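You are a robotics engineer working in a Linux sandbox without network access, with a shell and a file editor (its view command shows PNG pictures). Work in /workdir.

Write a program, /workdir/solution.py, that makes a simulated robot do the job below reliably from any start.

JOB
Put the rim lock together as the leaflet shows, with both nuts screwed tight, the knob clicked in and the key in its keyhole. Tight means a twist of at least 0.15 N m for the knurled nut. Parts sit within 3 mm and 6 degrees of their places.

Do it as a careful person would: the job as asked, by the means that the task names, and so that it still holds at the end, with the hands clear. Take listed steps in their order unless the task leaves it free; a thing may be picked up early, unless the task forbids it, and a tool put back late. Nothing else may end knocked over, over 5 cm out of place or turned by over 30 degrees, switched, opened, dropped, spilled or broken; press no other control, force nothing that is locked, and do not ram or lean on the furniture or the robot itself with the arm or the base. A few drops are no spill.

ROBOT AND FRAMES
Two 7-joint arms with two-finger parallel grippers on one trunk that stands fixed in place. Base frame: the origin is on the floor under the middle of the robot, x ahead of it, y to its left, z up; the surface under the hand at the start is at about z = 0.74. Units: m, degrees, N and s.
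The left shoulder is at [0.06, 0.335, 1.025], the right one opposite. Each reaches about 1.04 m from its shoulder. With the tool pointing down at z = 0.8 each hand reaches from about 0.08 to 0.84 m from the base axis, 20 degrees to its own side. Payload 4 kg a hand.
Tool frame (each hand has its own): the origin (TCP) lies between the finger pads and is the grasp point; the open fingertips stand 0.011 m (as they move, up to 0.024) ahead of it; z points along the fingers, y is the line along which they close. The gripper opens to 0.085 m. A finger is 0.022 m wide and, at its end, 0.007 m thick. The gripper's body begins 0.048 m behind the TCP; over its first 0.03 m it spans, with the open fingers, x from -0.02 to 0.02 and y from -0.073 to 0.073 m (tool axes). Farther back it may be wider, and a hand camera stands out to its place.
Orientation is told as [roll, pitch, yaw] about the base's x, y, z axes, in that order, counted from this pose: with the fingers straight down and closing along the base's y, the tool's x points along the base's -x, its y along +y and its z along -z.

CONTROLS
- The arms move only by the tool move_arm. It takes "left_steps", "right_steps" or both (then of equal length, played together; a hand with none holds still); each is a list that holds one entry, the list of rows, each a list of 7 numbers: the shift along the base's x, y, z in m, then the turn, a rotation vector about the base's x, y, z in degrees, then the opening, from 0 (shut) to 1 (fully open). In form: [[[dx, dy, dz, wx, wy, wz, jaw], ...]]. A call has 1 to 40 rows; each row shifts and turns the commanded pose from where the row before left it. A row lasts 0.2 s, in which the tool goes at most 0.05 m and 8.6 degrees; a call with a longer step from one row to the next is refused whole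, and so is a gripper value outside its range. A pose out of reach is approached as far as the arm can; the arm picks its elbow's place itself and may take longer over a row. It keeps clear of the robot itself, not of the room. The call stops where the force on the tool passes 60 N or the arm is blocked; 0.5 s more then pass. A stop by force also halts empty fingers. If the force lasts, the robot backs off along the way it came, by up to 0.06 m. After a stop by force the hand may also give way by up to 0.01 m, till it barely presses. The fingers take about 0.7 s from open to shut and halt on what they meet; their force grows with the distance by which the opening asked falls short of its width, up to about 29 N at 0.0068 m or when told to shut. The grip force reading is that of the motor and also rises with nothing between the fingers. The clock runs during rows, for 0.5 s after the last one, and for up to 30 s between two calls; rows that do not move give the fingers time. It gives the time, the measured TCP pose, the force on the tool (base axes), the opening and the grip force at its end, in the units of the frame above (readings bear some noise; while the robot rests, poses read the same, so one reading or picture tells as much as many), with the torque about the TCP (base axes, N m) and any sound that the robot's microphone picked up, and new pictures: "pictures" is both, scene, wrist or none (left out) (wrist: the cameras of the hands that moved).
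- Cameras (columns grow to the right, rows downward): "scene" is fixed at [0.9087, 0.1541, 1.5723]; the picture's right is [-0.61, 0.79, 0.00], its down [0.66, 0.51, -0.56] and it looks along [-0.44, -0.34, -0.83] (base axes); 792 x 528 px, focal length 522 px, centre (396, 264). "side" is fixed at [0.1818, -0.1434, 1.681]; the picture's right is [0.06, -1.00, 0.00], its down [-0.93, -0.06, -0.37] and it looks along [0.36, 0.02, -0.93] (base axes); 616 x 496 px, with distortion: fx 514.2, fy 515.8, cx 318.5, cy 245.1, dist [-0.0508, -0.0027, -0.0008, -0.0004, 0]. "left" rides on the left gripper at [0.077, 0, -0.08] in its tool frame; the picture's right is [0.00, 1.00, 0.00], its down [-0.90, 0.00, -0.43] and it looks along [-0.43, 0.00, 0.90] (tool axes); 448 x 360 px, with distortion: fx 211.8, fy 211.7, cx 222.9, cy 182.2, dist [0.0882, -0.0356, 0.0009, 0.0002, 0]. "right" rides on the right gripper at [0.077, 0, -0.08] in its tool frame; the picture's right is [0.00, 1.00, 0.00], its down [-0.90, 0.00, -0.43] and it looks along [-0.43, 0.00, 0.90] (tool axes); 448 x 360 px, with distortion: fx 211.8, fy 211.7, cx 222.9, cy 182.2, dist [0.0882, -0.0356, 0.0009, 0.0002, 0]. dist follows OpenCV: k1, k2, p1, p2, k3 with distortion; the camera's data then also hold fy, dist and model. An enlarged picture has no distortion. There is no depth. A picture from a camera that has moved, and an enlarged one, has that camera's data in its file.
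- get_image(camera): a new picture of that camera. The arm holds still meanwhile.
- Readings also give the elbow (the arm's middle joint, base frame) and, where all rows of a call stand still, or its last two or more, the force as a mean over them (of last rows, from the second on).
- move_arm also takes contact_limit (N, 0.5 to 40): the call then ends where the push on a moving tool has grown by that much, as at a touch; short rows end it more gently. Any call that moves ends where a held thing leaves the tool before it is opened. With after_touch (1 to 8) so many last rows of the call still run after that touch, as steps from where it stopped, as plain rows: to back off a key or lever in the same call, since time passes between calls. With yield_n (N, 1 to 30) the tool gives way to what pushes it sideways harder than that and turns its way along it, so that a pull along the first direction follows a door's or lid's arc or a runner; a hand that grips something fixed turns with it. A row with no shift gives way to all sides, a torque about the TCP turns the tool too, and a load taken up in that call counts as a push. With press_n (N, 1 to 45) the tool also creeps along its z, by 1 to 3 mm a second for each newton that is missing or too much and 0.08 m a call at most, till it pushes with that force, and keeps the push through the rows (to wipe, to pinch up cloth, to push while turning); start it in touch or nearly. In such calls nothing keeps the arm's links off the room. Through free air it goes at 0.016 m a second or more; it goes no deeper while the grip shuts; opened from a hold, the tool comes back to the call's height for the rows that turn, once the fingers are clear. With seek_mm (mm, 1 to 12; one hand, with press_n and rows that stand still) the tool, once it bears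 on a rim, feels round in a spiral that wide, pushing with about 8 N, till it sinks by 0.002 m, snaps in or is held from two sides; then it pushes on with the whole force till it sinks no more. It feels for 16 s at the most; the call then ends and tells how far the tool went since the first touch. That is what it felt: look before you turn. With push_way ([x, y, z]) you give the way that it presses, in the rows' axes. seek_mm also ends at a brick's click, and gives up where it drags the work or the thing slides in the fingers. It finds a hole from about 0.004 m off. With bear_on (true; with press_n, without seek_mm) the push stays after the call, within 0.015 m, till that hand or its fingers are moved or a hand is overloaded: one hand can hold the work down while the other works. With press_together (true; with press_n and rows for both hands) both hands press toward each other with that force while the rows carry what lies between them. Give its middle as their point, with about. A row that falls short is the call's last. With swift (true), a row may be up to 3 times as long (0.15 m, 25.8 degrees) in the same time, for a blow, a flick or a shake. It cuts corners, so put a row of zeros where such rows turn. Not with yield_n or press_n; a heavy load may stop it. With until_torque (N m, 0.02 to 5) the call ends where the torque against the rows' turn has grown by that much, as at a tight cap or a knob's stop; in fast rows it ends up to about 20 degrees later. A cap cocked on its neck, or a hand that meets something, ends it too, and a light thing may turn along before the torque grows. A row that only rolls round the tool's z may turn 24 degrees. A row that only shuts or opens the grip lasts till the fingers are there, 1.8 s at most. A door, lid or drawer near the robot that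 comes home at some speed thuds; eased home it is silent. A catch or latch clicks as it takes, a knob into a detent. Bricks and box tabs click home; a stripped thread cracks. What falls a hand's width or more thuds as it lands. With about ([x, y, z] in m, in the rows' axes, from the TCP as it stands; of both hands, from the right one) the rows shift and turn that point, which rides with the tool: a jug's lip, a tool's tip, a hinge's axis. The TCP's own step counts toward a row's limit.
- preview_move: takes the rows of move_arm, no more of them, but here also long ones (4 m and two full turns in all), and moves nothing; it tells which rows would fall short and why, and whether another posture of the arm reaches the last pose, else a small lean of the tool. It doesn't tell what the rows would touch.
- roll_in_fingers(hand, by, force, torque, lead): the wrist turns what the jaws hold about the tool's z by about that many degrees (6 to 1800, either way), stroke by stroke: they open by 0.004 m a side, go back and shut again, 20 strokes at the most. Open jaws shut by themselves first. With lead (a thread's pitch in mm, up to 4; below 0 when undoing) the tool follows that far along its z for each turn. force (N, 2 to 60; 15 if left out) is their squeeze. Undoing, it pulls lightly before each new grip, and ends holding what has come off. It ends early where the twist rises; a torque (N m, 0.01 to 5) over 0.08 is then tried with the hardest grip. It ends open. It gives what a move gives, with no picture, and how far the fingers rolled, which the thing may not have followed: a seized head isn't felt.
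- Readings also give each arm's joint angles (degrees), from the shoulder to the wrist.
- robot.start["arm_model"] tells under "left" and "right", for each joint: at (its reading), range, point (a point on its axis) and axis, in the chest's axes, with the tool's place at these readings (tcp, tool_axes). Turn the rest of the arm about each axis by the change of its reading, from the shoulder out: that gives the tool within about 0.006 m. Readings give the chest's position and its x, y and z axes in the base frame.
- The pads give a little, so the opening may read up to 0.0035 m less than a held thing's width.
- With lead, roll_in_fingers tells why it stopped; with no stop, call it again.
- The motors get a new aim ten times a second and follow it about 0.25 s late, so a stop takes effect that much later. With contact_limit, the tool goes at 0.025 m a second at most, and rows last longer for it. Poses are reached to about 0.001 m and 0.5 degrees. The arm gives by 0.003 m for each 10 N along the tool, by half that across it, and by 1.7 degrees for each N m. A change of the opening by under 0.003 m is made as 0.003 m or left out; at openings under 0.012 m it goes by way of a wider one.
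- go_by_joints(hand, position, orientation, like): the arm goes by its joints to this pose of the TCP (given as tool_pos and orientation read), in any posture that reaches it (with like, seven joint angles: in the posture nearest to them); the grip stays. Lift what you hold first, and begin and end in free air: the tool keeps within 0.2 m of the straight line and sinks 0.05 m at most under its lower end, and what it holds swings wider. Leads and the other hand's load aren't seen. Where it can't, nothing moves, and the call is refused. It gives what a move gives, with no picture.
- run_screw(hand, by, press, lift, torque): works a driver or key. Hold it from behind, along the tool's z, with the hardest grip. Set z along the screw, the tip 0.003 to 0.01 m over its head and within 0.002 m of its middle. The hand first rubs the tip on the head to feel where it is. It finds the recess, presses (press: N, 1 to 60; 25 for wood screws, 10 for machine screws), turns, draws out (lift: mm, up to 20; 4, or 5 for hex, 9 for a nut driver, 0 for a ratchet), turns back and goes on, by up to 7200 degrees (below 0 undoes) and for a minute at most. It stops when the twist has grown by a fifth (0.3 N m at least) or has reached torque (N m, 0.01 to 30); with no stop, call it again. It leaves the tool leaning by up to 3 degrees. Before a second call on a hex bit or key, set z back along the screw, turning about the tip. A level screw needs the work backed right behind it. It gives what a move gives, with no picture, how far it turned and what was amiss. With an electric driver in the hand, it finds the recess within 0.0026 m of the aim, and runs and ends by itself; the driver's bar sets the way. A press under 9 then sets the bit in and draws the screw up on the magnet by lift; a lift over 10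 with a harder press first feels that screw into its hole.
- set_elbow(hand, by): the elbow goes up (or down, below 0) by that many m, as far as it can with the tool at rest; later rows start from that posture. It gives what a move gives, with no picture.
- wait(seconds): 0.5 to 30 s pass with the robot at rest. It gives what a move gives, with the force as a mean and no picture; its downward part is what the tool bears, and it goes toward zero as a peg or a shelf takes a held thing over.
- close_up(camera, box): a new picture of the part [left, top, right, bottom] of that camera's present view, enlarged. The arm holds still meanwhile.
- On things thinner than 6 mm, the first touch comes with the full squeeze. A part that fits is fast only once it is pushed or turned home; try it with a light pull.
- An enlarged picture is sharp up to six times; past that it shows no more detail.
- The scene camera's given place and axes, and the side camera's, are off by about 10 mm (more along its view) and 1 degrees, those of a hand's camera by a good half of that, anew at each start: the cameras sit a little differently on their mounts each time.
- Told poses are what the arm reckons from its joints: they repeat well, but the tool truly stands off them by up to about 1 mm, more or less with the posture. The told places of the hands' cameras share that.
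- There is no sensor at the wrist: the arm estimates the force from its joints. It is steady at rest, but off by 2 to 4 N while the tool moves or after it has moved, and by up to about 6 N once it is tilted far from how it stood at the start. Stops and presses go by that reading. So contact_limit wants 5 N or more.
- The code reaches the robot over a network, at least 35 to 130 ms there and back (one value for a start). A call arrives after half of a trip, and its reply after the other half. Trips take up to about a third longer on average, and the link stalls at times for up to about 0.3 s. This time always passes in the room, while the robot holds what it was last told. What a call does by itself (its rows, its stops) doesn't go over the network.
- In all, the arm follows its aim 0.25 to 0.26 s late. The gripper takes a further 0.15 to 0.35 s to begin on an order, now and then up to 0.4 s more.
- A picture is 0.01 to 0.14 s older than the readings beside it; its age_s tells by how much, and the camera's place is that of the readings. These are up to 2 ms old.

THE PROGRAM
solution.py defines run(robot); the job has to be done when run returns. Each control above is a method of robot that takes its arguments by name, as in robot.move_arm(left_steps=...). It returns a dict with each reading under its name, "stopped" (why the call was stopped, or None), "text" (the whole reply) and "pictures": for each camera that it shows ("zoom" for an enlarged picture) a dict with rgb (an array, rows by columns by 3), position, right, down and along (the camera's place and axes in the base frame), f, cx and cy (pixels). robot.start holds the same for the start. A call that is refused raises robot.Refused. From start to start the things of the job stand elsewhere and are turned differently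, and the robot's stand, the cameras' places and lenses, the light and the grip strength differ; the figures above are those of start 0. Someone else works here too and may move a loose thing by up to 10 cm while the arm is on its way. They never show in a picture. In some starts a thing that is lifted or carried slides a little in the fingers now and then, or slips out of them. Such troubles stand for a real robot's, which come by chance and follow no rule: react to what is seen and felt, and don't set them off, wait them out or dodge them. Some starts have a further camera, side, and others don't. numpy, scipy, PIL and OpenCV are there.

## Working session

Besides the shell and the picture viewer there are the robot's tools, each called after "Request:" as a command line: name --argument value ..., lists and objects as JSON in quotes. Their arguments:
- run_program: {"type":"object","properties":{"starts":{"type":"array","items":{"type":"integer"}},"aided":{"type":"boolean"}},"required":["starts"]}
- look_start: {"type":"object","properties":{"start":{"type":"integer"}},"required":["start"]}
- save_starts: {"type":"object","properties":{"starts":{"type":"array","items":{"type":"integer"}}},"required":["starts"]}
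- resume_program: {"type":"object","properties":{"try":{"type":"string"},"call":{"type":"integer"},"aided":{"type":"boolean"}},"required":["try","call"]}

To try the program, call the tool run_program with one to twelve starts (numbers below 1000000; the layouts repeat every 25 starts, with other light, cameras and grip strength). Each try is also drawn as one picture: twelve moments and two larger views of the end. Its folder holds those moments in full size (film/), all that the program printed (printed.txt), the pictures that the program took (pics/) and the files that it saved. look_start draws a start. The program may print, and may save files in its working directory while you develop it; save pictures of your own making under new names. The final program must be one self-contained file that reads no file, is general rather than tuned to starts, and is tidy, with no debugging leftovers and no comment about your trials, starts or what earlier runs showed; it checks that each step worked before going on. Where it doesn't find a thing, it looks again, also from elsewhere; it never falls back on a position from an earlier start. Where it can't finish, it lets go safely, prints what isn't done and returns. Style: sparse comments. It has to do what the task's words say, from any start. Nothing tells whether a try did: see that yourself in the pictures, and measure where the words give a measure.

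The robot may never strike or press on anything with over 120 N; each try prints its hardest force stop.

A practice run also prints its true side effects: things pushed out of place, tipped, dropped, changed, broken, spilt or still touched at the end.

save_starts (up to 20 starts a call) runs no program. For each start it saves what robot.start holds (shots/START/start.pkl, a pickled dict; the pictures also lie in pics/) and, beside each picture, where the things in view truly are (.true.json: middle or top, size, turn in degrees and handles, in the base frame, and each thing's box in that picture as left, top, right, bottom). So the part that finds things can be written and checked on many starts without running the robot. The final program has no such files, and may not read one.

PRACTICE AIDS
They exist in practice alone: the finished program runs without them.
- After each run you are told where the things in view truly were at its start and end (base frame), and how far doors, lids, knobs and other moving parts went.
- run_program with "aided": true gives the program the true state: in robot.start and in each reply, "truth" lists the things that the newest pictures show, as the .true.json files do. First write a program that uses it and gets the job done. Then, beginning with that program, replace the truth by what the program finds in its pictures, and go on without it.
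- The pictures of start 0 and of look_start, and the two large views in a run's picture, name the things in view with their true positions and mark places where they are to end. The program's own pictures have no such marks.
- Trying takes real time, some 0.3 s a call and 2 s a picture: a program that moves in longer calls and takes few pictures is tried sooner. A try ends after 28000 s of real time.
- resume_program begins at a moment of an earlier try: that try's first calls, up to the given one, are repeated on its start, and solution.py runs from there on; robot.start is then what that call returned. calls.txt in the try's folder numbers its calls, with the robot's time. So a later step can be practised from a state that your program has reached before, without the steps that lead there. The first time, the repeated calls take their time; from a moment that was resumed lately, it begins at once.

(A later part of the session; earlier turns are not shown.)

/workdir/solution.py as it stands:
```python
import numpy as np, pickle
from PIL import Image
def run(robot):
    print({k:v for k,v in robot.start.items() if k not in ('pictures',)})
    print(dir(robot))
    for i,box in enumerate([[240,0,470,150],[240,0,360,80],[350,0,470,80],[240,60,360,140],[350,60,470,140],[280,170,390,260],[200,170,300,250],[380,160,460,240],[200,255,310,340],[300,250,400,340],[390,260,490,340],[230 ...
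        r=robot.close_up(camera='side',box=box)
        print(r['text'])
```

View /workdir/tmp/m.png

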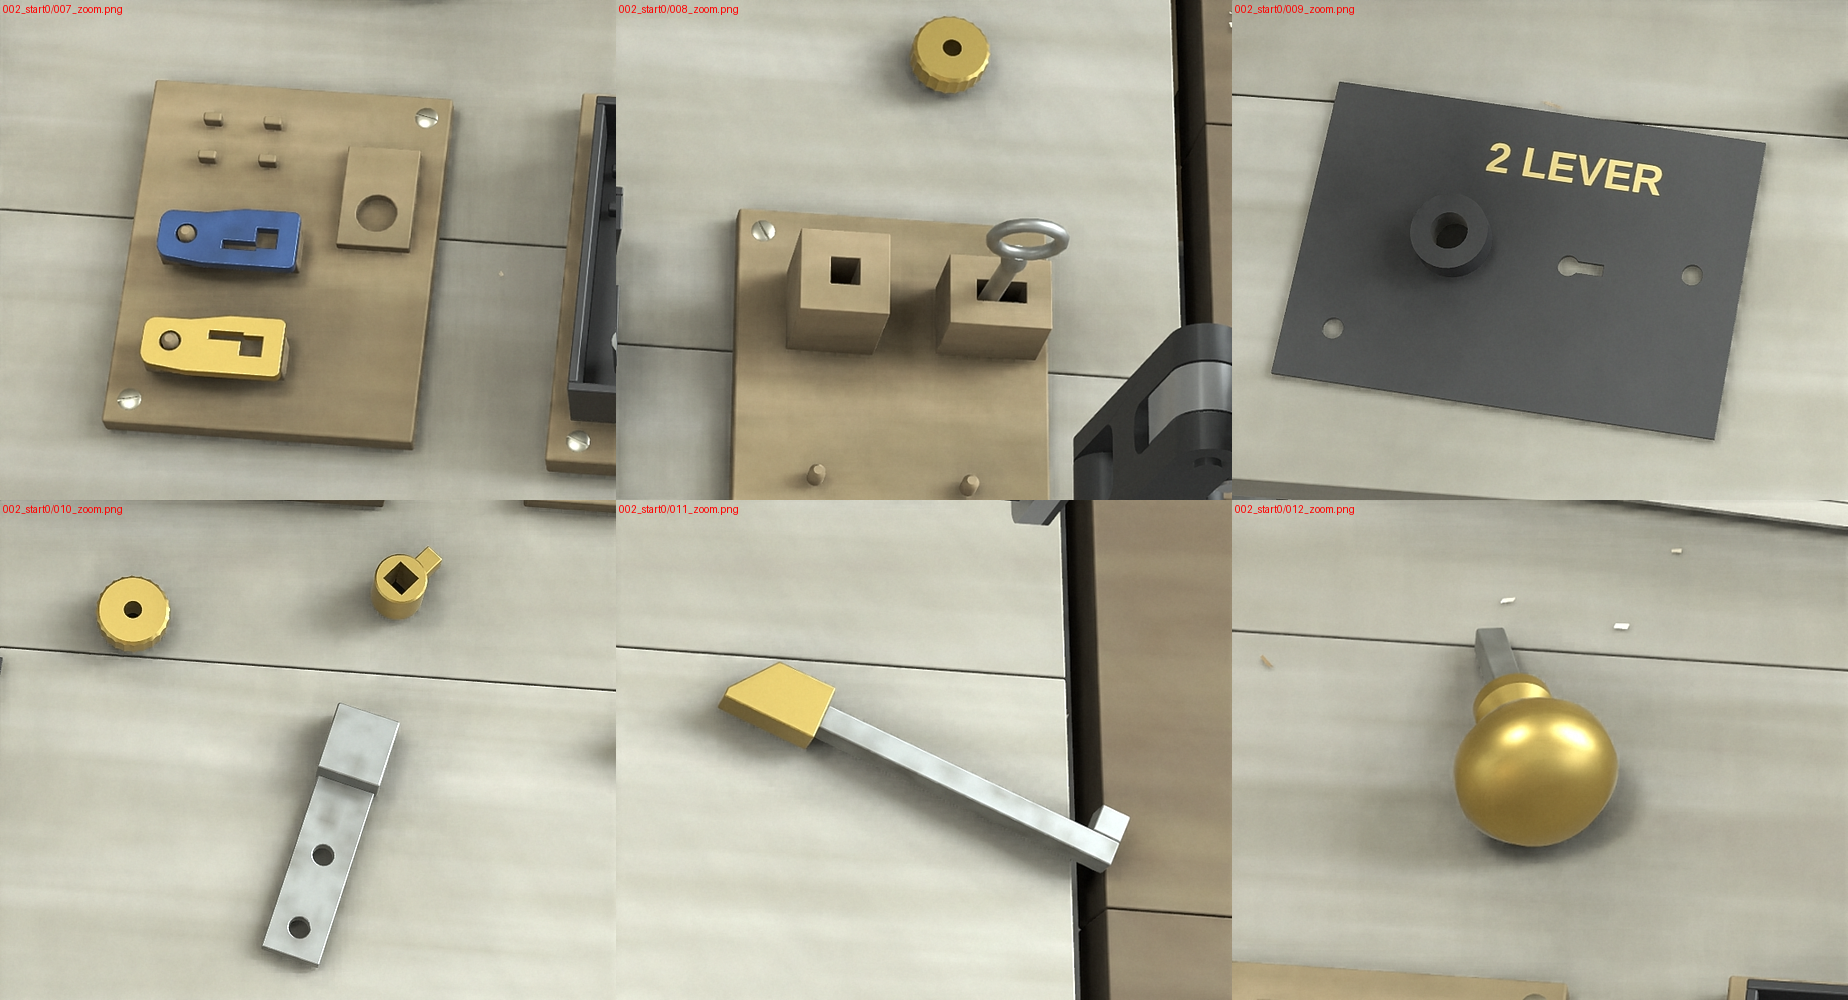

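View /workdir/tmp/m2.png

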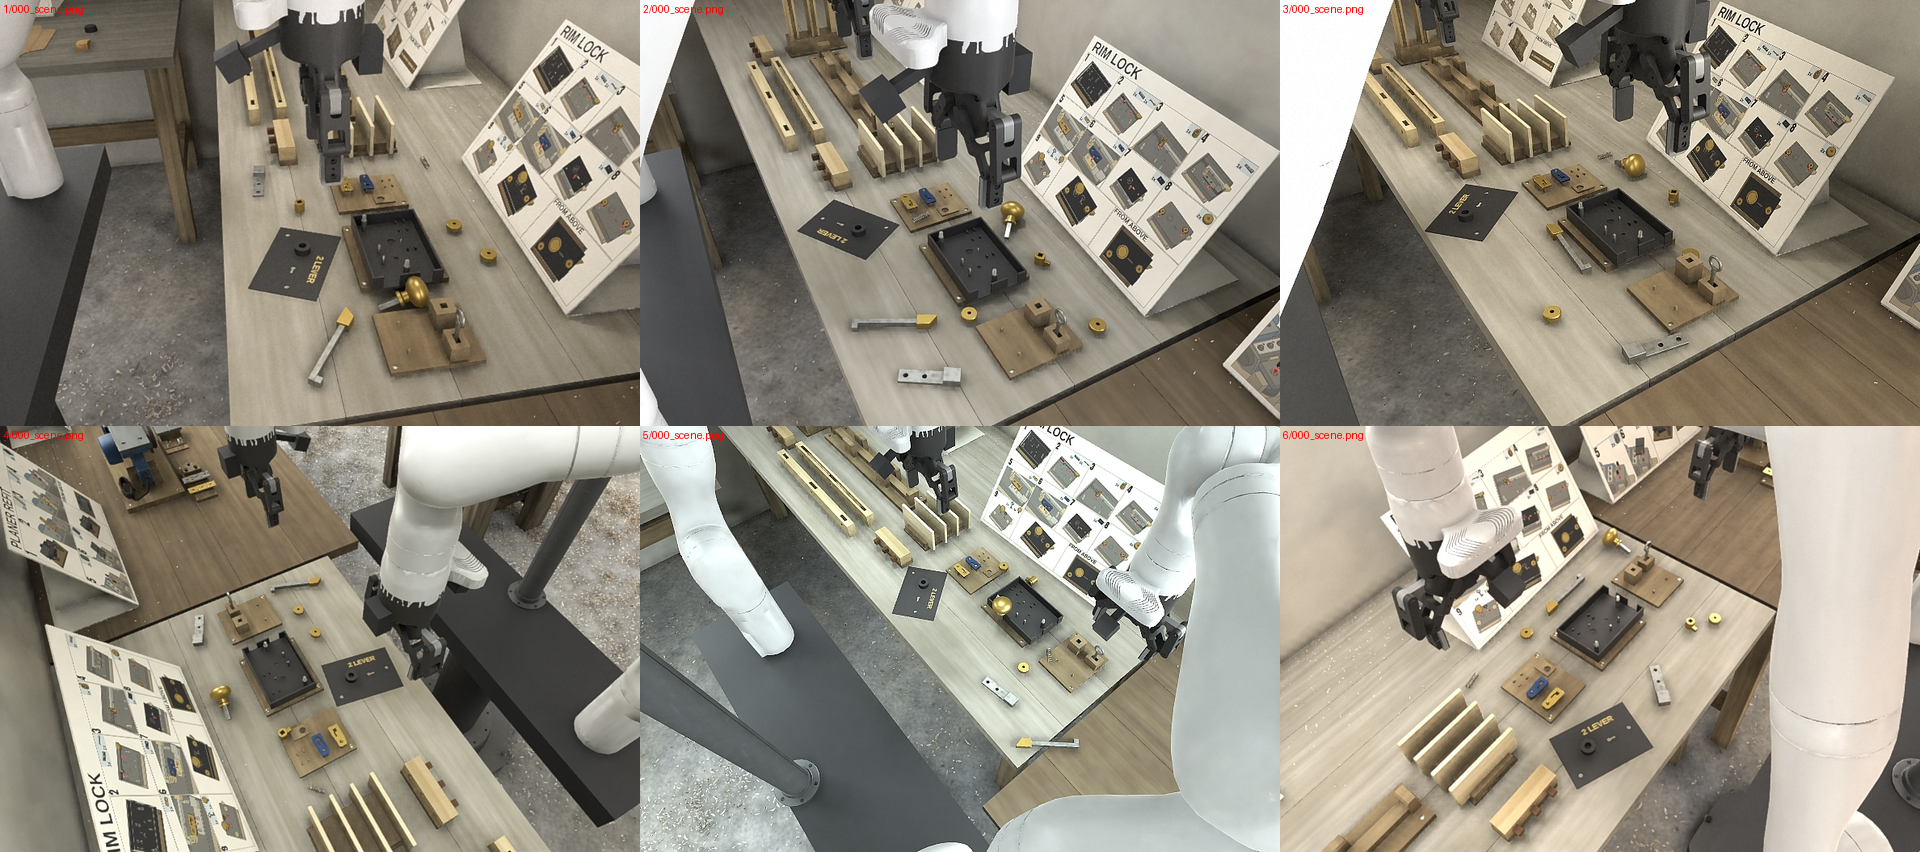

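View /workdir/tmp/m3.png

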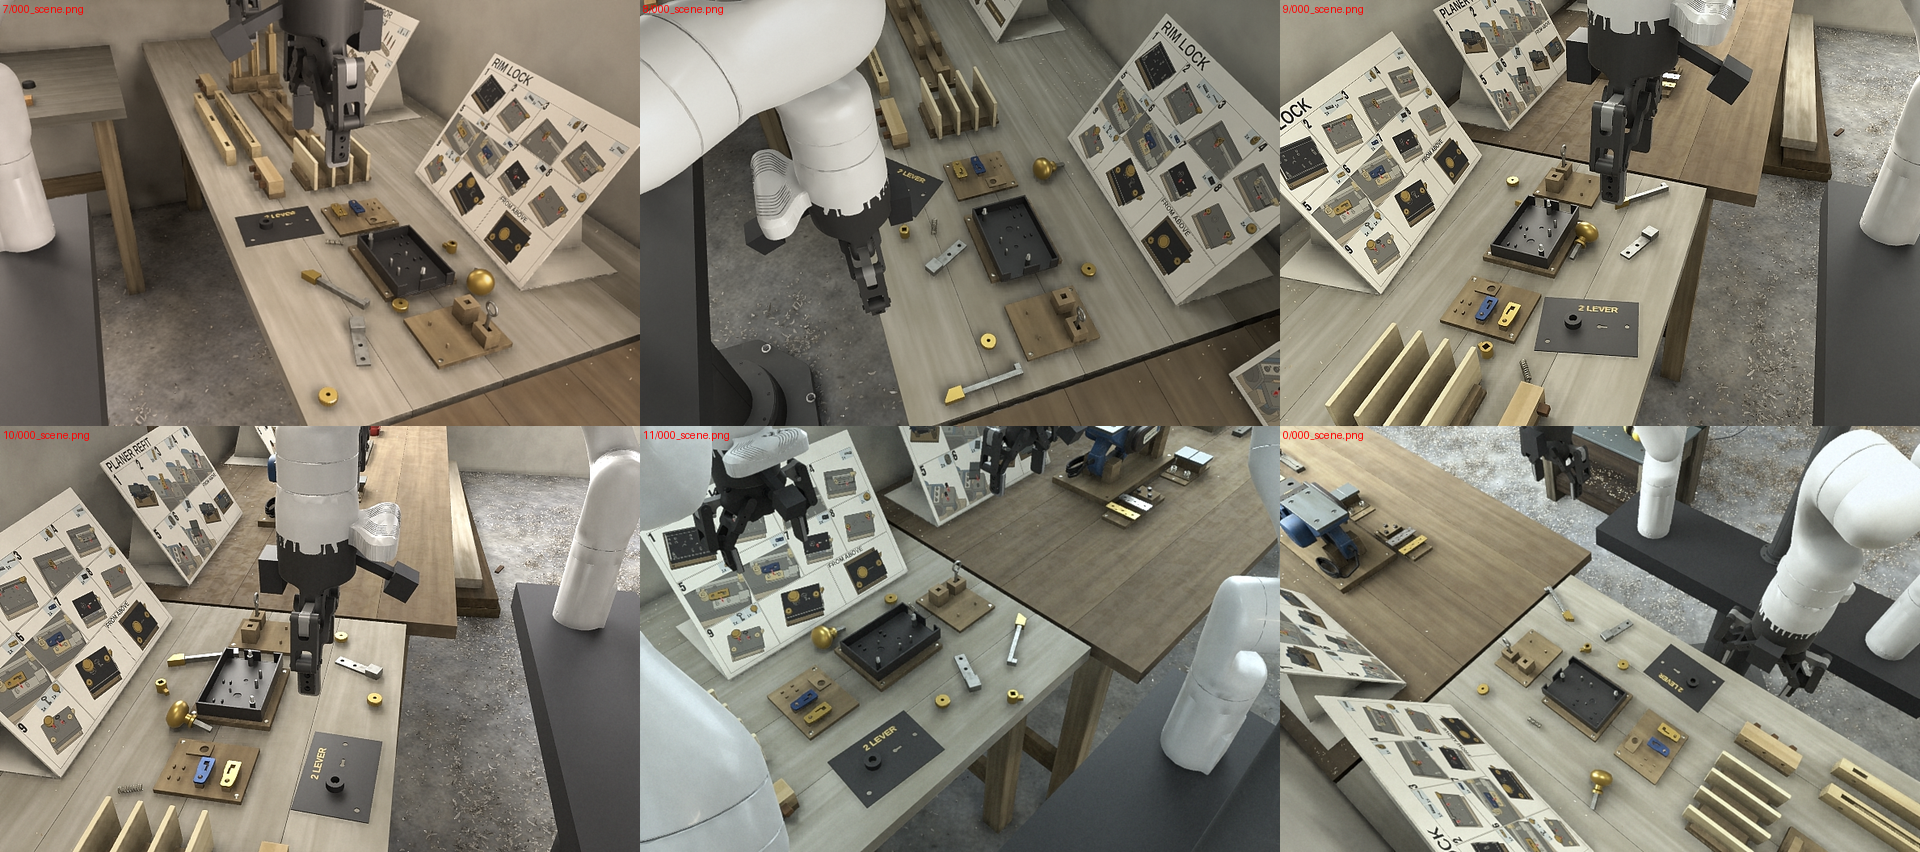

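```bash
cd /workdir; cat > truths.py <<'EOF'
import json,glob,sys,pickle
names=['latch bolt','latch spring','follower','dead bolt','brass lever','blued lever','lock cover','door key','knurled nut','door knob']
def truth(s):
    T={}
    for f in glob.glob(f'shots/{s}/pics/*.true.json'):
        for t in json.load(open(f))['things']:
            T[(t['name'],tuple(t['centre']))]=t
    return list(T.values())
if __name__=='__main__':
  S=sorted(int(d.split('/')[1]) for d in glob.glob('shots/*'))
  for n in names:
    print(n)
    for s in S:
        for t in truth(s):
            if t['name']==n: print('  ',s,t['centre'],t['yaw'],t['tilt'],t['foot_top_z'],t['size'] if s==0 else '')
  for s in S:
    st=pickle.load(open(f'shots/{s}/start.pkl','rb'))
    print(s,st['left_tool_pos'],st['left_orientation'],st['right_tool_pos'],st['right_orientation'],st['chest position'],st['chest axes'][0],{k:(v['rgb'].shape[:2],round(v['f'])) for k,v in st['pictures'].items()})
EOF
python3 truths.py
```

```text
latch bolt
   0 [0.448, -0.353, 0.747] 67.0 0 [0.74, 0.754] [0.126, 0.022, 0.014]
   1 [0.534, -0.148, 0.747] 55.0 0 [0.74, 0.754] 
   2 [0.391, -0.195, 0.747] -26.0 0 [0.74, 0.754] 
   3 [0.521, 0.022, 0.747] 84.0 0 [0.74, 0.754] 
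   4 [0.415, -0.294, 0.747] 161.0 0 [0.74, 0.754] 
   5 [0.376, -0.252, 0.747] 138.0 0 [0.74, 0.754] 
   6 [0.673, 0.037, 0.747] 91.0 0 [0.74, 0.754] 
   7 [0.526, -0.001, 0.747] 118.0 0 [0.74, 0.754] 
   8 [0.568, -0.367, 0.747] -179.0 0 [0.74, 0.754] 
   9 [0.516, -0.273, 0.747] 47.0 0 [0.74, 0.754] 
   10 [0.753, -0.069, 0.747] 20.0 0 [0.74, 0.754] 
   11 [0.405, -0.315, 0.747] -61.0 0 [0.74, 0.754] 
latch spring
   0 [0.717, -0.184, 0.745] 94.0 0 [0.74, 0.75] [0.033, 0.01, 0.01]
   1 [0.789, 0.268, 0.745] -91.0 0 [0.74, 0.75] 
   2 [0.524, 0.005, 0.753] -169.0 0 [0.748, 0.758] 
   3 [0.729, 0.237, 0.745] 0.0 0 [0.74, 0.75] 
   4 [0.602, 0.167, 0.745] -47.0 0 [0.74, 0.75] 
   5 [0.521, -0.111, 0.753] -129.0 15 [0.747, 0.759] 
   6 [0.67, 0.308, 0.745] 104.0 0 [0.74, 0.75] 
   7 [0.577, 0.12, 0.745] -30.0 0 [0.74, 0.75] 
   8 [0.583, -0.06, 0.745] 70.0 0 [0.74, 0.75] 
   9 [0.559, 0.173, 0.745] 129.0 0 [0.74, 0.75] 
   10 [0.751, 0.237, 0.745] 19.0 0 [0.74, 0.75] 
   11 [0.607, -0.236, 0.745] 175.0 0 [0.74, 0.75] 
follower
   0 [0.512, -0.215, 0.75] -131.0 0 [0.74, 0.76] [0.017, 0.027, 0.02]
   1 [0.53, 0.164, 0.75] 10.0 0 [0.74, 0.76] 
   2 [0.661, -0.185, 0.75] -144.0 0 [0.74, 0.76] 
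   3 [0.742, 0.038, 0.75] 133.0 0 [0.74, 0.76] 
   4 [0.606, 0.046, 0.759] 104.0 4 [0.748, 0.77] 
   5 [0.641, 0.072, 0.748] -88.0 90 [0.735, 0.76] 
   6 [0.414, -0.052, 0.75] 78.0 0 [0.74, 0.76] 
   7 [0.763, 0.03, 0.75] 18.0 0 [0.74, 0.76] 
   8 [0.529, -0.055, 0.75] -13.0 0 [0.74, 0.76] 
   9 [0.627, 0.162, 0.75] -116.0 0 [0.74, 0.76] 
   10 [0.788, 0.032, 0.75] 52.0 0 [0.74, 0.76] 
   11 [0.317, -0.205, 0.75] 140.0 0 [0.74, 0.76] 
dead bolt
   0 [0.42, -0.192, 0.747] -15.0 0 [0.74, 0.754] [0.086, 0.022, 0.014]
   1 [0.468, 0.259, 0.747] 84.0 0 [0.74, 0.754] 
   2 [0.399, -0.301, 0.747] -31.0 0 [0.74, 0.754] 
   3 [0.514, -0.215, 0.747] 170.0 0 [0.74, 0.754] 
   4 [0.672, -0.282, 0.747] 69.0 0 [0.74, 0.754] 
   5 [0.378, -0.105, 0.747] -81.0 0 [0.74, 0.754] 
   6 [0.388, 0.101, 0.747] 137.0 0 [0.74, 0.754] 
   7 [0.515, -0.122, 0.747] 73.0 0 [0.74, 0.754] 
   8 [0.585, -0.131, 0.747] -151.0 0 [0.74, 0.754] 
   9 [0.48, -0.136, 0.747] -112.0 0 [0.74, 0.754] 
   10 [0.475, -0.089, 0.747] 156.0 0 [0.74, 0.754] 
   11 [0.417, -0.192, 0.747] 154.0 0 [0.74, 0.754] 
brass lever
   0 [0.569, 0.051, 0.759] -90.0 0 [0.757, 0.761] [0.045, 0.019, 0.004]
   1 [0.62, 0.2, 0.759] -90.0 0 [0.757, 0.761] 
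   2 [0.519, 0.051, 0.759] -90.0 0 [0.757, 0.761] 
   3 [0.57, 0.2, 0.759] -90.0 0 [0.757, 0.761] 
   4 [0.519, 0.101, 0.759] -90.0 0 [0.757, 0.761] 
   5 [0.519, 0.201, 0.759] -90.0 0 [0.757, 0.761] 
   6 [0.519, 0.251, 0.759] -90.0 0 [0.757, 0.761] 
   7 [0.619, 0.201, 0.759] -90.0 0 [0.757, 0.761] 
   8 [0.669, 0.051, 0.759] -90.0 0 [0.757, 0.761] 
   9 [0.62, 0.1, 0.759] -90.0 0 [0.757, 0.761] 
   10 [0.62, 0.2, 0.759] -90.0 0 [0.757, 0.761] 
   11 [0.519, 0.051, 0.759] -90.0 0 [0.757, 0.761] 
blued lever
   0 [0.607, 0.051, 0.759] -90.0 0 [0.757, 0.761] [0.045, 0.019, 0.004]
   1 [0.658, 0.2, 0.759] -90.0 0 [0.757, 0.761] 
   2 [0.557, 0.051, 0.759] -90.0 0 [0.757, 0.761] 
   3 [0.608, 0.2, 0.759] -90.0 0 [0.757, 0.761] 
   4 [0.557, 0.101, 0.759] -90.0 0 [0.757, 0.761] 
   5 [0.557, 0.201, 0.759] -90.0 0 [0.757, 0.761] 
   6 [0.557, 0.251, 0.759] -90.0 0 [0.757, 0.761] 
   7 [0.657, 0.201, 0.759] -90.0 0 [0.757, 0.761] 
   8 [0.707, 0.051, 0.759] -90.0 0 [0.757, 0.761] 
   9 [0.658, 0.1, 0.759] -90.0 0 [0.757, 0.761] 
   10 [0.658, 0.2, 0.759] -90.0 0 [0.757, 0.761] 
   11 [0.557, 0.051, 0.759] -90.0 0 [0.757, 0.761] 
lock cover
   0 [0.429, 0.002, 0.747] -94.0 0 [0.74, 0.754] [0.15, 0.104, 0.014]
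   1 [0.509, 0.029, 0.747] -115.0 0 [0.74, 0.754] 
   2 [0.401, 0.049, 0.747] 124.0 0 [0.74, 0.754] 
   3 [0.438, 0.205, 0.747] 42.0 0 [0.74, 0.754] 
   4 [0.404, 0.0, 0.747] 170.0 0 [0.74, 0.754] 
   5 [0.404, 0.22, 0.747] -141.0 0 [0.74, 0.754] 
   6 [0.402, 0.26, 0.747] -112.0 0 [0.74, 0.754] 
   7 [0.501, 0.214, 0.747] -3.0 0 [0.74, 0.754] 
   8 [0.545, 0.065, 0.747] -47.0 0 [0.74, 0.754] 
   9 [0.504, 0.066, 0.747] -165.0 0 [0.74, 0.754] 
   10 [0.473, 0.158, 0.747] -92.0 0 [0.74, 0.754] 
   11 [0.388, 0.018, 0.747] -93.0 0 [0.74, 0.754] 
door key
   0 [0.633, -0.333, 0.784] -90.0 4 [0.747, 0.82] [0.025, 0.006, 0.071]
   1 [0.683, -0.184, 0.784] -90.0 4 [0.747, 0.82] 
   2 [0.583, -0.333, 0.784] -90.0 4 [0.747, 0.82] 
   3 [0.633, -0.184, 0.784] -90.0 4 [0.747, 0.82] 
   4 [0.583, -0.283, 0.784] -90.0 4 [0.747, 0.82] 
   5 [0.583, -0.183, 0.784] -90.0 4 [0.747, 0.82] 
   6 [0.583, -0.133, 0.784] -90.0 4 [0.747, 0.82] 
   7 [0.683, -0.183, 0.784] -90.0 4 [0.747, 0.82] 
   8 [0.733, -0.333, 0.784] -90.0 4 [0.747, 0.82] 
   9 [0.683, -0.284, 0.784] -90.0 4 [0.747, 0.82] 
   10 [0.683, -0.184, 0.784] -90.0 4 [0.747, 0.82] 
   11 [0.583, -0.333, 0.784] -90.0 4 [0.747, 0.82] 
knurled nut
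   0 [0.492, -0.121, 0.746] -84.0 0 [0.74, 0.753] [0.025, 0.025, 0.013]
   0 [0.731, -0.323, 0.746] 116.0 0 [0.74, 0.753] [0.025, 0.025, 0.013]
   1 [0.773, 0.062, 0.746] 105.0 0 [0.74, 0.753] 
   1 [0.799, -0.018, 0.746] -24.0 0 [0.74, 0.753] 
   2 [0.497, -0.232, 0.746] 135.0 0 [0.74, 0.753] 
   2 [0.657, -0.337, 0.746] 2.0 0 [0.74, 0.753] 
   3 [0.429, -0.095, 0.746] -41.0 0 [0.74, 0.753] 
   3 [0.66, -0.107, 0.754] 17.0 0 [0.748, 0.761] 
   4 [0.441, -0.143, 0.746] -109.0 0 [0.74, 0.753] 
   4 [0.446, -0.219, 0.746] 69.0 0 [0.74, 0.753] 
   5 [0.456, -0.096, 0.746] -50.0 0 [0.74, 0.753] 
   5 [0.612, 0.143, 0.754] -49.0 0 [0.748, 0.761] 
   6 [0.664, 0.165, 0.746] 41.0 0 [0.74, 0.753] 
   6 [0.386, -0.097, 0.746] -123.0 0 [0.74, 0.753] 
   7 [0.605, -0.077, 0.746] -174.0 0 [0.74, 0.753] 
   7 [0.434, -0.199, 0.746] -9.0 0 [0.74, 0.753] 
   8 [0.598, -0.307, 0.746] 148.0 0 [0.74, 0.753] 
   8 [0.808, -0.236, 0.746] -28.0 0 [0.74, 0.753] 
   9 [0.724, -0.165, 0.749] -150.0 31 [0.735, 0.763] 
   9 [0.773, -0.228, 0.746] -109.0 0 [0.74, 0.753] 
   10 [0.517, -0.17, 0.746] -116.0 0 [0.74, 0.753] 
   10 [0.438, -0.001, 0.746] -7.0 0 [0.74, 0.753] 
   11 [0.398, -0.114, 0.746] 87.0 0 [0.74, 0.753] 
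   11 [0.655, -0.223, 0.746] 73.0 0 [0.74, 0.753] 
door knob
   0 [0.745, 0.007, 0.755] -20.0 72 [0.718, 0.791] [0.044, 0.044, 0.072]
   1 [0.642, -0.089, 0.755] 129.0 72 [0.717, 0.793] 
   2 [0.662, -0.079, 0.755] -131.0 71 [0.722, 0.787] 
   3 [0.738, 0.172, 0.755] 54.0 72 [0.718, 0.791] 
   4 [0.689, -0.073, 0.755] 43.0 72 [0.718, 0.791] 
   5 [0.5, 0.031, 0.787] -100.0 0 [0.751, 0.823] 
   6 [0.674, -0.152, 0.755] 96.0 72 [0.718, 0.791] 
   7 [0.756, -0.067, 0.755] 18.0 72 [0.718, 0.791] 
   8 [0.844, 0.003, 0.755] -29.0 72 [0.718, 0.791] 
   9 [0.575, -0.094, 0.755] 64.0 71 [0.72, 0.789] 
   10 [0.713, 0.103, 0.755] 130.0 72 [0.718, 0.791] 
   11 [0.656, -0.077, 0.755] -82.0 71 [0.722, 0.787] 
0 [0.527, 0.1316, 1.0314] [0.0, 0.0, 0.0] [0.4172, -0.3488, 1.0796] [0.0, -0.1, 0.0] [0.0, -0.0, 1.0247] [1.0, 0.0004, 0.0] {'scene': ((528, 792), 522), 'right': ((360, 448), 212), 'left': ((360, 448), 212), 'side': ((496, 616), 514)}
1 [0.4677, 0.2775, 1.0695] [0.1, 0.0, 0.3] [0.5258, -0.1357, 1.031] [0.0, 0.0, 0.0] [0.0001, -0.0001, 1.0247] [1.0, 0.0, 0.0] {'scene': ((528, 792), 702), 'right': ((360, 448), 212), 'left': ((360, 448), 212), 'side': ((496, 616), 536)}
2 [0.4552, 0.0652, 1.0768] [-0.1, 0.0, 0.1] [0.4399, -0.3193, 1.0883] [0.1, -0.1, 0.1] [0.0001, -0.0001, 1.0246] [1.0, 0.0004, 0.0] {'scene': ((528, 792), 692), 'right': ((360, 448), 212), 'left': ((360, 448), 212), 'side': ((496, 616), 516)}
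3 [0.4572, 0.2941, 1.0274] [-0.1, 0.0, 0.1] [0.5112, -0.1849, 1.0463] [0.0, 0.0, 0.0] [0.0, 0.0, 1.0248] [1.0, 0.0, 0.0] {'scene': ((528, 792), 725), 'right': ((360, 448), 212), 'left': ((360, 448), 212), 'side': ((496, 616), 494)}
4 [0.4422, 0.1254, 1.0502] [0.0, 0.0, 0.0] [0.4892, -0.2364, 1.0594] [0.0, -0.1, 0.0] [0.0001, 0.0001, 1.0248] [1.0, 0.0004, 0.0] {'scene': ((528, 792), 552), 'right': ((360, 448), 212), 'left': ((360, 448), 212), 'side': ((496, 616), 521)}
5 [0.4235, 0.1797, 1.0668] [0.0, 0.0, 0.1] [0.4912, -0.2313, 1.0339] [0.0, 0.0, 0.2] [0.0001, 0.0001, 1.0248] [1.0, 0.0004, 0.0] {'scene': ((528, 792), 534), 'right': ((360, 448), 212), 'left': ((360, 448), 212), 'side': ((496, 616), 487)}
6 [0.5167, 0.3603, 1.0993] [0.1, -0.1, 0.0] [0.4477, -0.1034, 1.0544] [-0.1, 0.1, 0.1] [-0.0, 0.0001, 1.025] [1.0, 0.0004, 0.0] {'scene': ((528, 792), 639), 'right': ((360, 448), 212), 'left': ((360, 448), 212), 'side': ((496, 616), 550)}
7 [0.4676, 0.277, 1.097] [-0.1, -0.1, 0.1] [0.4296, -0.1638, 1.0958] [0.0, -0.1, 0.0] [-0.0, -0.0002, 1.0249] [1.0, 0.0004, 0.0] {'scene': ((528, 792), 678), 'right': ((360, 448), 212), 'left': ((360, 448), 212), 'side': ((496, 616), 555)}
8 [0.4522, 0.0824, 1.0696] [0.0, 0.0, 0.0] [0.444, -0.3138, 1.0408] [0.0, 0.0, -0.1] [-0.0002, 0.0, 1.0247] [1.0, 0.0004, 0.0] {'scene': ((528, 792), 666), 'right': ((360, 448), 212), 'left': ((360, 448), 212), 'side': ((496, 616), 434)}
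9 [0.4335, 0.1544, 1.103] [0.0, 0.0, 0.0] [0.5028, -0.2062, 1.0587] [0.0, -0.1, 0.0] [-0.0002, 0.0, 1.0248] [1.0, 0.0, 0.0] {'scene': ((528, 792), 672), 'right': ((360, 448), 212), 'left': ((360, 448), 212), 'side': ((496, 616), 502)}
10 [0.4928, 0.2287, 0.9939] [-0.1, 0.0, 0.0] [0.5046, -0.2014, 1.0532] [0.1, -0.1, 0.0] [0.0, 0.0001, 1.0248] [1.0, 0.0, 0.0] {'scene': ((528, 792), 695), 'right': ((360, 448), 212), 'left': ((360, 448), 212), 'side': ((496, 616), 470)}
11 [0.5418, 0.043, 1.0723] [0.0, 0.0, 0.1] [0.4402, -0.3197, 1.0658] [0.0, -0.1, 0.1] [-0.0, 0.0, 1.0247] [1.0, 0.0004, 0.0] {'scene': ((528, 792), 708), 'right': ((360, 448), 212), 'left': ((360, 448), 212), 'side': ((496, 616), 653)}
```

```bash
cd /workdir; cat runs/002_start0/pics/00[26]_zoom.json; echo; cat > base0.py <<'EOF'
import numpy as np, pickle, time
from scipy.spatial.transform import Rotation as Rot
R0=np.diag([-1.,1,-1])
class Arm:
    def __init__(s,robot,hand):
        s.robot=robot;s.hand=hand;s.jaw=1.0;s.read(robot.start)
    def read(s,r):
        h=s.hand
        if h+'_tool_pos' in r:
            s.p=np.array(r[h+'_tool_pos']);s.R=Rot.from_euler('xyz',r[h+'_orientation'],degrees=True).as_matrix()@R0
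            s.q=r[h+'_joint angles'];s.w=r[h+'_grip_width'];s.f=np.array(r[h+'_ft_force'])
        s.last=r
        return r
    def go(s,p=None,R=None,jaw=None,step=0.04,extra=0,**kw):
        p=s.p if p is None else np.array(p,float);R=s.R if R is None else R
        if jaw is not None:s.jaw=jaw
        d=p-s.p;w=Rot.from_matrix(R@s.R.T).as_rotvec(degrees=True)
        n=int(max(1,np.ceil(np.linalg.norm(d)/step),np.ceil(np.linalg.norm(w)/8)))
        rows=[[*(d/n),*(w/n),s.jaw]]*n+[[0,0,0,0,0,0,s.jaw]]*extra
        for i in range(0,len(rows),40):
            r=s.read(s.robot.move_arm(**{s.hand+'_steps':[rows[i:i+40]]},pictures='none',**kw))
            if r['stopped']:print('stopped',r['stopped']);break
        return r
def ori(yaw,tilt=0,roll=0):
    return Rot.from_euler('xyz',[roll,tilt,yaw],degrees=True).as_matrix()@R0
CAM=np.array([0.077,0,-0.08]);ALONG=np.array([-0.43,0,0.903])
def view(arm,target,dist,yaw,tilt,roll=0,off=0):
    R=ori(yaw,tilt,roll)
    a=Rot.from_euler('y',off,degrees=True).apply(ALONG)
    p=np.array(target)-R@(CAM+a*dist)
    arm.go(p,R,extra=1)
    return p
def zoom(robot,cam,k,c=(224,180)):
    w,h=224/k,180/k
    return robot.close_up(camera=cam,box=[c[0]-w,c[1]-h,c[0]+w,c[1]+h])
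EOF
cat base0.py > solution.py; cat >> solution.py <<'EOF'
def run(robot):
    L=Arm(robot,'left');A=Arm(robot,'right')
    L.go([0.35,0.45,1.08])
    c=[0.605,-0.125,0.755]
    log=[]
    for yaw,tilt,roll in [(0,0,0),(0,20,0),(0,-15,0),(45,0,0),(90,0,0),(90,15,0),(135,0,0),(180,0,0),(180,-10,10),(90,0,0),(0,0,0),(-30,0,0),(-60,0,0)]:
        t=time.time()
        p=view(A,c,0.22,yaw,tilt,roll)
        print(yaw,tilt,roll,p.round(4),A.p,A.last['right_orientation'],A.q,time.time()-t)
        r=zoom(robot,'right',1.3);print(time.time()-t)
    print(A.last['text'])
    print(r['text'],{k:v for k,v in r['pictures']['zoom'].items() if k!='rgb'},r.keys())
    r=robot.preview_move(right_steps=[[[0.4,0.2,0,0,0,0,1]]]);print(r)
    r=robot.preview_move(right_steps=[[[0,0,0,0,0,-90,1]]]);print(r)
EOF
```

```text
{"position": [0.1818, -0.1434, 1.681], "right": [0.0647, -0.9979, 0.0], "down": [-0.9289, -0.0602, -0.3654], "along": [0.3646, 0.0236, -0.9309], "f": 2608.0, "cx": 402.7, "cy": 1296.7, "age_s": 0.088}{"position": [0.1818, -0.1434, 1.681], "right": [0.0647, -0.9979, 0.0], "down": [-0.9289, -0.0602, -0.3654], "along": [0.3646, 0.0236, -0.9309], "f": 2861.8, "cx": 215.6, "cy": 417.5, "age_s": 0.066}
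```

Request:
run_program --starts '[0]'

```text
start 0: the program ran to its end; ended at 24 s after 29 calls; force stops 0; side effects: none; picture: runs/003_start0/film.png
truly, at the start (base frame, m): latch bolt middle [0.448, -0.353, 0.747], turned 67.0 degrees; latch spring middle [0.717, -0.184, 0.745], turned 94.0 degrees; follower middle [0.512, -0.215, 0.75], turned -131.0 degrees; dead bolt middle [0.42, -0.192, 0.747], turned -15.0 degrees; brass lever middle [0.569, 0.051, 0.759], turned -90.0 degrees; blued lever middle [0.607, 0.051, 0.759], turned -90.0 degrees; lock cover middle [0.429, 0.002, 0.747], turned -94.0 degrees; door key middle [0.633, -0.333, 0.784], turned -90.0 degrees; knurled nut middle [0.492, -0.121, 0.746], turned -84.0 degrees; knurled nut middle [0.731, -0.323, 0.746], turned 116.0 degrees; door knob middle [0.745, 0.007, 0.755], turned -20.0 degrees; door board middle [0.562, 0.22, 0.781], turned -90.0 degrees; door board middle [0.602, 0.22, 0.781], turned -90.0 degrees; oak peg middle [0.47, 0.183, 0.767], turned -90.0 degrees; oak peg middle [0.47, 0.221, 0.767], turned -90.0 degrees; door board middle [0.642, 0.22, 0.781], turned -90.0 degrees
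truly, at the end (base frame, m): latch bolt middle [0.448, -0.353, 0.747], turned 67.0 degrees; latch spring middle [0.717, -0.184, 0.745], turned 94.0 degrees; follower middle [0.512, -0.215, 0.75], turned -131.0 degrees; dead bolt middle [0.42, -0.192, 0.747], turned -15.0 degrees; brass lever middle [0.569, 0.051, 0.759], turned -90.0 degrees; blued lever middle [0.607, 0.051, 0.759], turned -90.0 degrees; lock cover middle [0.429, 0.002, 0.747], turned -94.0 degrees; door key middle [0.633, -0.333, 0.784], turned -90.0 degrees; knurled nut middle [0.492, -0.121, 0.746], turned -84.0 degrees; knurled nut middle [0.731, -0.323, 0.746], turned 116.0 degrees; door knob middle [0.745, 0.007, 0.755], turned -20.0 degrees; lock leaflet middle [0.911, -0.152, 0.873], turned -94.0 degrees; oak peg middle [0.47, 0.183, 0.767], turned -90.0 degrees; door stile middle [0.427, 0.54, 0.76], turned -90.0 degrees; door board middle [0.602, 0.22, 0.781], turned -90.0 degrees; door board middle [0.562, 0.22, 0.781], turned -90.0 degrees
 70.1, 75.1, 90.2, 110.5, 175.5] 0.5071756839752197
0.9225215911865234
180 -10 10 [ 0.6426 -0.1044  0.867 ] [ 0.5974 -0.1396  0.8728] [0.1, 0.0, 60.0] [168.6, -85.2, 70.1, 75.1, 90.2, 110.5, 175.5] 0.6781237125396729
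1.2696633338928223
90 0 0 [ 0.605  -0.1426  0.8737] [ 0.5974 -0.1396  0.8728] [0.1, 0.0, 60.0] [168.6, -85.2, 70.1, 75.1, 90.2, 110.5, 175.5] 0.3428535461425781
0.7208349704742432
0 0 0 [ 0.5874 -0.125   0.8737] [ 0.5864 -0.1252  0.8738] [-0.3, 0.1, 0.1] [167.6, -76.4, 84.1, 76.4, 78.1, 99.0, 114.5] 0.9166216850280762
1.3542213439941406
-30 0 0 [ 0.5898 -0.1162  0.8737] [ 0.5896 -0.1157  0.8737] [0.5, 0.0, -30.1] [168.3, -75.5, 86.0, 75.6, 76.9, 96.9, 84.6] 0.7168481349945068
1.3379051685333252
-60 0 0 [ 0.5962 -0.1098  0.8737] [ 0.5961 -0.1091  0.8738] [-0.2, 0.1, -60.3] [169.9, -74.3, 88.7, 72.5, 75.2, 96.0, 56.3] 0.8598175048828125
1.3118314743041992
clock: 23.4
left_tool_pos: [0.3498, 0.4493, 1.0809]
left_orientation: [0.0, 0.0, 0.0]
left_ft_force: [-0.6, -0.1, 1.2]
left_torque: [-0.19, -0.02, 0.13]
left_grip_width: 0.0853
left_grip_force: 0.0
left_joint angles: [-93.4, 22.3, -95.8, 98.0, 22.3, 84.8, 175.0]
left_elbow: [0.038, 0.4831, 1.417]
right_tool_pos: [0.5961, -0.1091, 0.8738]
right_orientation: [-0.2, 0.1, -60.3]
right_ft_force: [0.4, -0.2, 0.5]
right_torque: [0.01, -0.09, 0.08]
right_grip_width: 0.0853
right_grip_force: 0.0
right_joint angles: [169.9, -74.3, 88.7, 72.5, 75.2, 96.0, 56.3]
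right_elbow: [0.459, -0.3889, 1.1452]
right joints allow a turn about the tool's z of: [240.0, -120.0]
chest position: [0.0, -0.0, 1.0247]
chest axes: [[1.0, 0.0, 0.0], [0.0, 1.0, 0.0], [0.0, 0.0, 1.0]]
1.33 times; it has an f, cx and cy of its own {'position': array([ 0.5587, -0.0436,  0.954 ]), 'right': array([ 0.8688,  0.4952, -0.0033]), 'down': array([ 0.4488, -0.7845,  0.4281]), 'along': array([ 0.2094, -0.3734, -0.9037]), 'f': 282.1, 'cx': 222.7, 'cy': 182.1, 'age_s': 0.052} dict_keys(['stopped', 'text', '1.33 times; it has an f, cx and cy of its own', 'pictures'])
{'stopped': None, 'text': 'right hand would fall short: row 1 (row 1: joint 1 at its end (1 is at the shoulder); short by 0.404 m and 0.0 degrees; no clear posture reaches the last pose from here)', 'right hand would fall short': 'row 1 (row 1: joint 1 at its end (1 is at the shoulder); short by 0.404 m and 0.0 degrees; no clear posture reaches the last pose from here)', 'pictures': {}}
{'stopped': None, 'text': 'every row is in reach', 'every row is in reach': '', 'pictures': {}}
```

```bash
cd /workdir; ls runs; cat runs/003*/printed.txt
```

```text
002_start0
003_start0
0 0 0 [ 0.5874 -0.125   0.8737] [ 0.5868 -0.125   0.8739] [0.0, -0.1, 0.0] [169.0, -60.4, 111.2, 76.6, 55.7, 79.0, 123.5] 1.4069633483886719
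2.1073291301727295
0 20 0 [ 0.629  -0.125   0.8725] [ 0.6137 -0.1253  0.8727] [0.2, 12.5, -0.1] [175.2, -74.7, 96.4, 50.7, 64.8, 103.3, 132.7] 0.8406164646148682
1.2760326862335205
0 -15 0 [ 0.5573 -0.125   0.8651] [ 0.5572 -0.1249  0.8658] [-0.4, -15.1, -0.1] [162.9, -64.5, 95.9, 100.2, 80.8, 78.4, 97.3] 0.8008143901824951
1.2743754386901855
45 0 0 [ 0.5926 -0.1374  0.8737] [ 0.5925 -0.1377  0.8731] [0.3, 0.1, 45.2] [165.7, -72.0, 91.5, 76.1, 71.8, 92.9, 163.1] 0.8709802627563477
1.5629920959472656
90 0 0 [ 0.605  -0.1426  0.8737] [ 0.5972 -0.1396  0.8724] [0.2, 0.0, 60.0] [168.5, -85.2, 70.0, 75.2, 90.2, 110.5, 175.5] 0.7444961071014404
1.195767879486084
90 15 0 [ 0.605  -0.1113  0.8742] [ 0.5974 -0.1396  0.8729] [0.1, 0.0, 60.0] [168.6, -85.1, 70.1, 75.1, 90.2, 110.5, 175.5] 0.3745293617248535
0.7498269081115723
135 0 0 [ 0.6174 -0.1374  0.8737] [ 0.5974 -0.1396  0.8728] [0.1, 0.0, 60.0] [168.6, -85.2, 70.1, 75.1, 90.2, 110.5, 175.5] 0.3694937229156494
0.7670021057128906
180 0 0 [ 0.6226 -0.125   0.8737] [ 0.5974 -0.1396  0.8728] [0.1, 0.0, 60.0] [168.6, -85.2, 70.1, 75.1, 90.2, 110.5, 175.5] 0.5071756839752197
0.9225215911865234
180 -10 10 [ 0.6426 -0.1044  0.867 ] [ 0.5974 -0.1396  0.8728] [0.1, 0.0, 60.0] [168.6, -85.2, 70.1, 75.1, 90.2, 110.5, 175.5] 0.6781237125396729
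1.2696633338928223
90 0 0 [ 0.605  -0.1426  0.8737] [ 0.5974 -0.1396  0.8728] [0.1, 0.0, 60.0] [168.6, -85.2, 70.1, 75.1, 90.2, 110.5, 175.5] 0.3428535461425781
0.7208349704742432
0 0 0 [ 0.5874 -0.125   0.8737] [ 0.5864 -0.1252  0.8738] [-0.3, 0.1, 0.1] [167.6, -76.4, 84.1, 76.4, 78.1, 99.0, 114.5] 0.9166216850280762
1.3542213439941406
-30 0 0 [ 0.5898 -0.1162  0.8737] [ 0.5896 -0.1157  0.8737] [0.5, 0.0, -30.1] [168.3, -75.5, 86.0, 75.6, 76.9, 96.9, 84.6] 0.7168481349945068
1.3379051685333252
-60 0 0 [ 0.5962 -0.1098  0.8737] [ 0.5961 -0.1091  0.8738] [-0.2, 0.1, -60.3] [169.9, -74.3, 88.7, 72.5, 75.2, 96.0, 56.3] 0.8598175048828125
1.3118314743041992
clock: 23.4
left_tool_pos: [0.3498, 0.4493, 1.0809]
left_orientation: [0.0, 0.0, 0.0]
left_ft_force: [-0.6, -0.1, 1.2]
left_torque: [-0.19, -0.02, 0.13]
left_grip_width: 0.0853
left_grip_force: 0.0
left_joint angles: [-93.4, 22.3, -95.8, 98.0, 22.3, 84.8, 175.0]
left_elbow: [0.038, 0.4831, 1.417]
right_tool_pos: [0.5961, -0.1091, 0.8738]
right_orientation: [-0.2, 0.1, -60.3]
right_ft_force: [0.4, -0.2, 0.5]
right_torque: [0.01, -0.09, 0.08]
right_grip_width: 0.0853
right_grip_force: 0.0
right_joint angles: [169.9, -74.3, 88.7, 72.5, 75.2, 96.0, 56.3]
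right_elbow: [0.459, -0.3889, 1.1452]
right joints allow a turn about the tool's z of: [240.0, -120.0]
chest position: [0.0, -0.0, 1.0247]
chest axes: [[1.0, 0.0, 0.0], [0.0, 1.0, 0.0], [0.0, 0.0, 1.0]]
1.33 times; it has an f, cx and cy of its own {'position': array([ 0.5587, -0.0436,  0.954 ]), 'right': array([ 0.8688,  0.4952, -0.0033]), 'down': array([ 0.4488, -0.7845,  0.4281]), 'along': array([ 0.2094, -0.3734, -0.9037]), 'f': 282.1, 'cx': 222.7, 'cy': 182.1, 'age_s': 0.052} dict_keys(['stopped', 'text', '1.33 times; it has an f, cx and cy of its own', 'pictures'])
{'stopped': None, 'text': 'right hand would fall short: row 1 (row 1: joint 1 at its end (1 is at the shoulder); short by 0.404 m and 0.0 degrees; no clear posture reaches the last pose from here)', 'right hand would fall short': 'row 1 (row 1: joint 1 at its end (1 is at the shoulder); short by 0.404 m and 0.0 degrees; no clear posture reaches the last pose from here)', 'pictures': {}}
{'stopped': None, 'text': 'every row is in reach', 'every row is in reach': '', 'pictures': {}}
```

```bash
cd /workdir; cat > kin0.py <<'EOF'
def rodrigues(w):
    t=np.linalg.norm(w)
    if t<1e-12:return np.eye(3)
    k=w/t;K=np.array([[0,-k[2],k[1]],[k[2],0,-k[0]],[-k[1],k[0],0]])
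    return np.eye(3)+np.sin(t)*K+(1-np.cos(t))*K@K
class Chain:
    def __init__(s,start,hand):
        m=start['arm_model'][hand];C=np.array(start['chest axes']).T;o=np.array(start['chest position'])
        s.at=np.array(m['at']);s.lim=np.array(m['range']);s.pt=np.array(m['point'])@C.T+o
        s.ax=np.array(m['axis'])@C.T;s.ax/=np.linalg.norm(s.ax,axis=1)[:,None]
        s.tcp=C@m['tcp']+o;s.R=Rot.from_matrix(C@np.array(m['tool_axes']).T).as_matrix()
    def fk(s,q):
        R=np.eye(3);t=np.zeros(3);P=[];A=[]
        for a,p,d in zip(s.ax,s.pt,np.radians(q-s.at)):
            P.append(R@p+t);A.append(R@a)
            r=rodrigues(a*d);t=R@(p-r@p)+t;R=R@r
        return R@s.tcp+t,R@s.R,np.array(P),np.array(A)
    def ik(s,p,R,q,n=60):
        q=np.array(q,float)
        for i in range(n):
            x,M,P,A=s.fk(q)
            e=np.r_[p-x,0.3*Rot.from_matrix(R@M.T).as_rotvec()]
            J=np.vstack([np.cross(A,x-P).T,0.3*A.T])
            Ji=J.T@np.linalg.inv(J@J.T+1e-4*np.eye(6))
            dq=np.degrees(Ji@e)
            if i<n-15:dq+=(np.eye(7)-Ji@J)@(-0.3*q*[0,0,1,0,1,0,0])
            q=np.clip(q+dq*min(1,25/(np.abs(dq).max()+1e-9)),s.lim[:,0],s.lim[:,1])
        return q,np.linalg.norm(e)
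EOF
cat base0.py kin0.py > tmp/t.py; cat >> tmp/t.py <<'EOF'
np.set_printoptions(precision=3,suppress=True,linewidth=150)
st=pickle.load(open('shots/0/start.pkl','rb'))
c=Chain(st,'right')
print(c.fk(np.array([169.9, -74.3, 88.7, 72.5, 75.2, 96.0, 56.3]))[:2])
for h in ['left','right']:
  c=Chain(st,h)
  print(c.fk(np.zeros(7)))
  rng=np.random.default_rng(0);S=[]
  for i in range(30):
    q,e=c.ik(np.array([0.6,-0.1 if h=='right' else 0.1,0.9]),ori(0),rng.uniform(*c.lim.T))
    if e<1e-3 and not any(np.abs(q-x).max()<8 for x in S):S.append(q);print(h,q,c.fk(q)[2][3])
EOF
python3 tmp/t.py
```

```text
(array([ 0.596, -0.11 ,  0.873]), array([[-0.495,  0.869, -0.004],
       [ 0.869,  0.495, -0.001],
       [ 0.001, -0.004, -1.   ]]))
(array([0.06 , 0.329, 2.069]), array([[-1.,  0., -0.],
       [-0., -1.,  0.],
       [-0.,  0.,  1.]]), array([[0.06 , 0.33 , 0.896],
       [0.06 , 0.335, 1.025],
       [0.06 , 0.342, 1.235],
       [0.06 , 0.335, 1.445],
       [0.06 , 0.329, 1.654],
       [0.06 , 0.329, 1.76 ],
       [0.06 , 0.329, 1.927]]), array([[ 0.,  0., -1.],
       [-0.,  1.,  0.],
       [-0.,  0.,  1.],
       [-0.,  1.,  0.],
       [ 0.,  0.,  1.],
       [-0.,  1., -0.],
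       [-0.,  0.,  1.]]))
left [  -4.761   72.405  -91.313   65.655 -105.627  -98.303  -62.217] [0.457 0.375 1.158]
left [-129.779  -77.029  -74.773   65.654  -83.999  109.014 -161.796] [0.315 0.007 1.113]
left [ 22.95   44.465  -0.003  67.087  -0.002  68.452 157.069] [0.333 0.22  1.325]
left [ 54.397  69.136  91.314  68.735 109.134 -98.573  16.059] [0.3   0.015 1.169]
left [173.357 -79.485  74.897  68.619  85.386 107.764 115.922] [0.471 0.368 1.108]
left [  53.913   75.192  102.265   68.709   99.822 -106.505   17.855] [0.311 0.008 1.126]
(array([ 0.06 , -0.328,  2.069]), array([[-1.,  0.,  0.],
       [-0., -1., -0.],
       [ 0., -0.,  1.]]), array([[ 0.06 , -0.33 ,  0.896],
       [ 0.06 , -0.335,  1.025],
       [ 0.06 , -0.342,  1.235],
       [ 0.06 , -0.335,  1.445],
       [ 0.06 , -0.329,  1.654],
       [ 0.06 , -0.329,  1.76 ],
       [ 0.06 , -0.329,  1.927]]), array([[ 0.,  0.,  1.],
       [-0.,  1.,  0.],
       [ 0.,  0., -1.],
       [-0.,  1.,  0.],
       [-0., -0., -1.],
       [-0.,  1.,  0.],
       [-0.,  0., -1.]]))
right [  -4.785   72.395  -91.283   65.703 -105.648  -98.283  -62.287] [ 0.457 -0.375  1.158]
right [-129.764  -77.045  -74.702   65.775  -83.99   109.044 -161.716] [ 0.315 -0.007  1.113]
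right [ 22.92   44.432   0.     67.159   0.002  68.403 157.063] [ 0.333 -0.22   1.325]
right [ 54.377  69.138  91.308  68.757 109.145 -98.565  16.046] [ 0.3   -0.015  1.169]
right [173.299 -79.493  74.856  68.71   85.39  107.788 115.849] [ 0.471 -0.368  1.107]
right [  53.82    75.582  102.959   68.726   99.228 -107.024   17.915] [ 0.312 -0.008  1.123]
```

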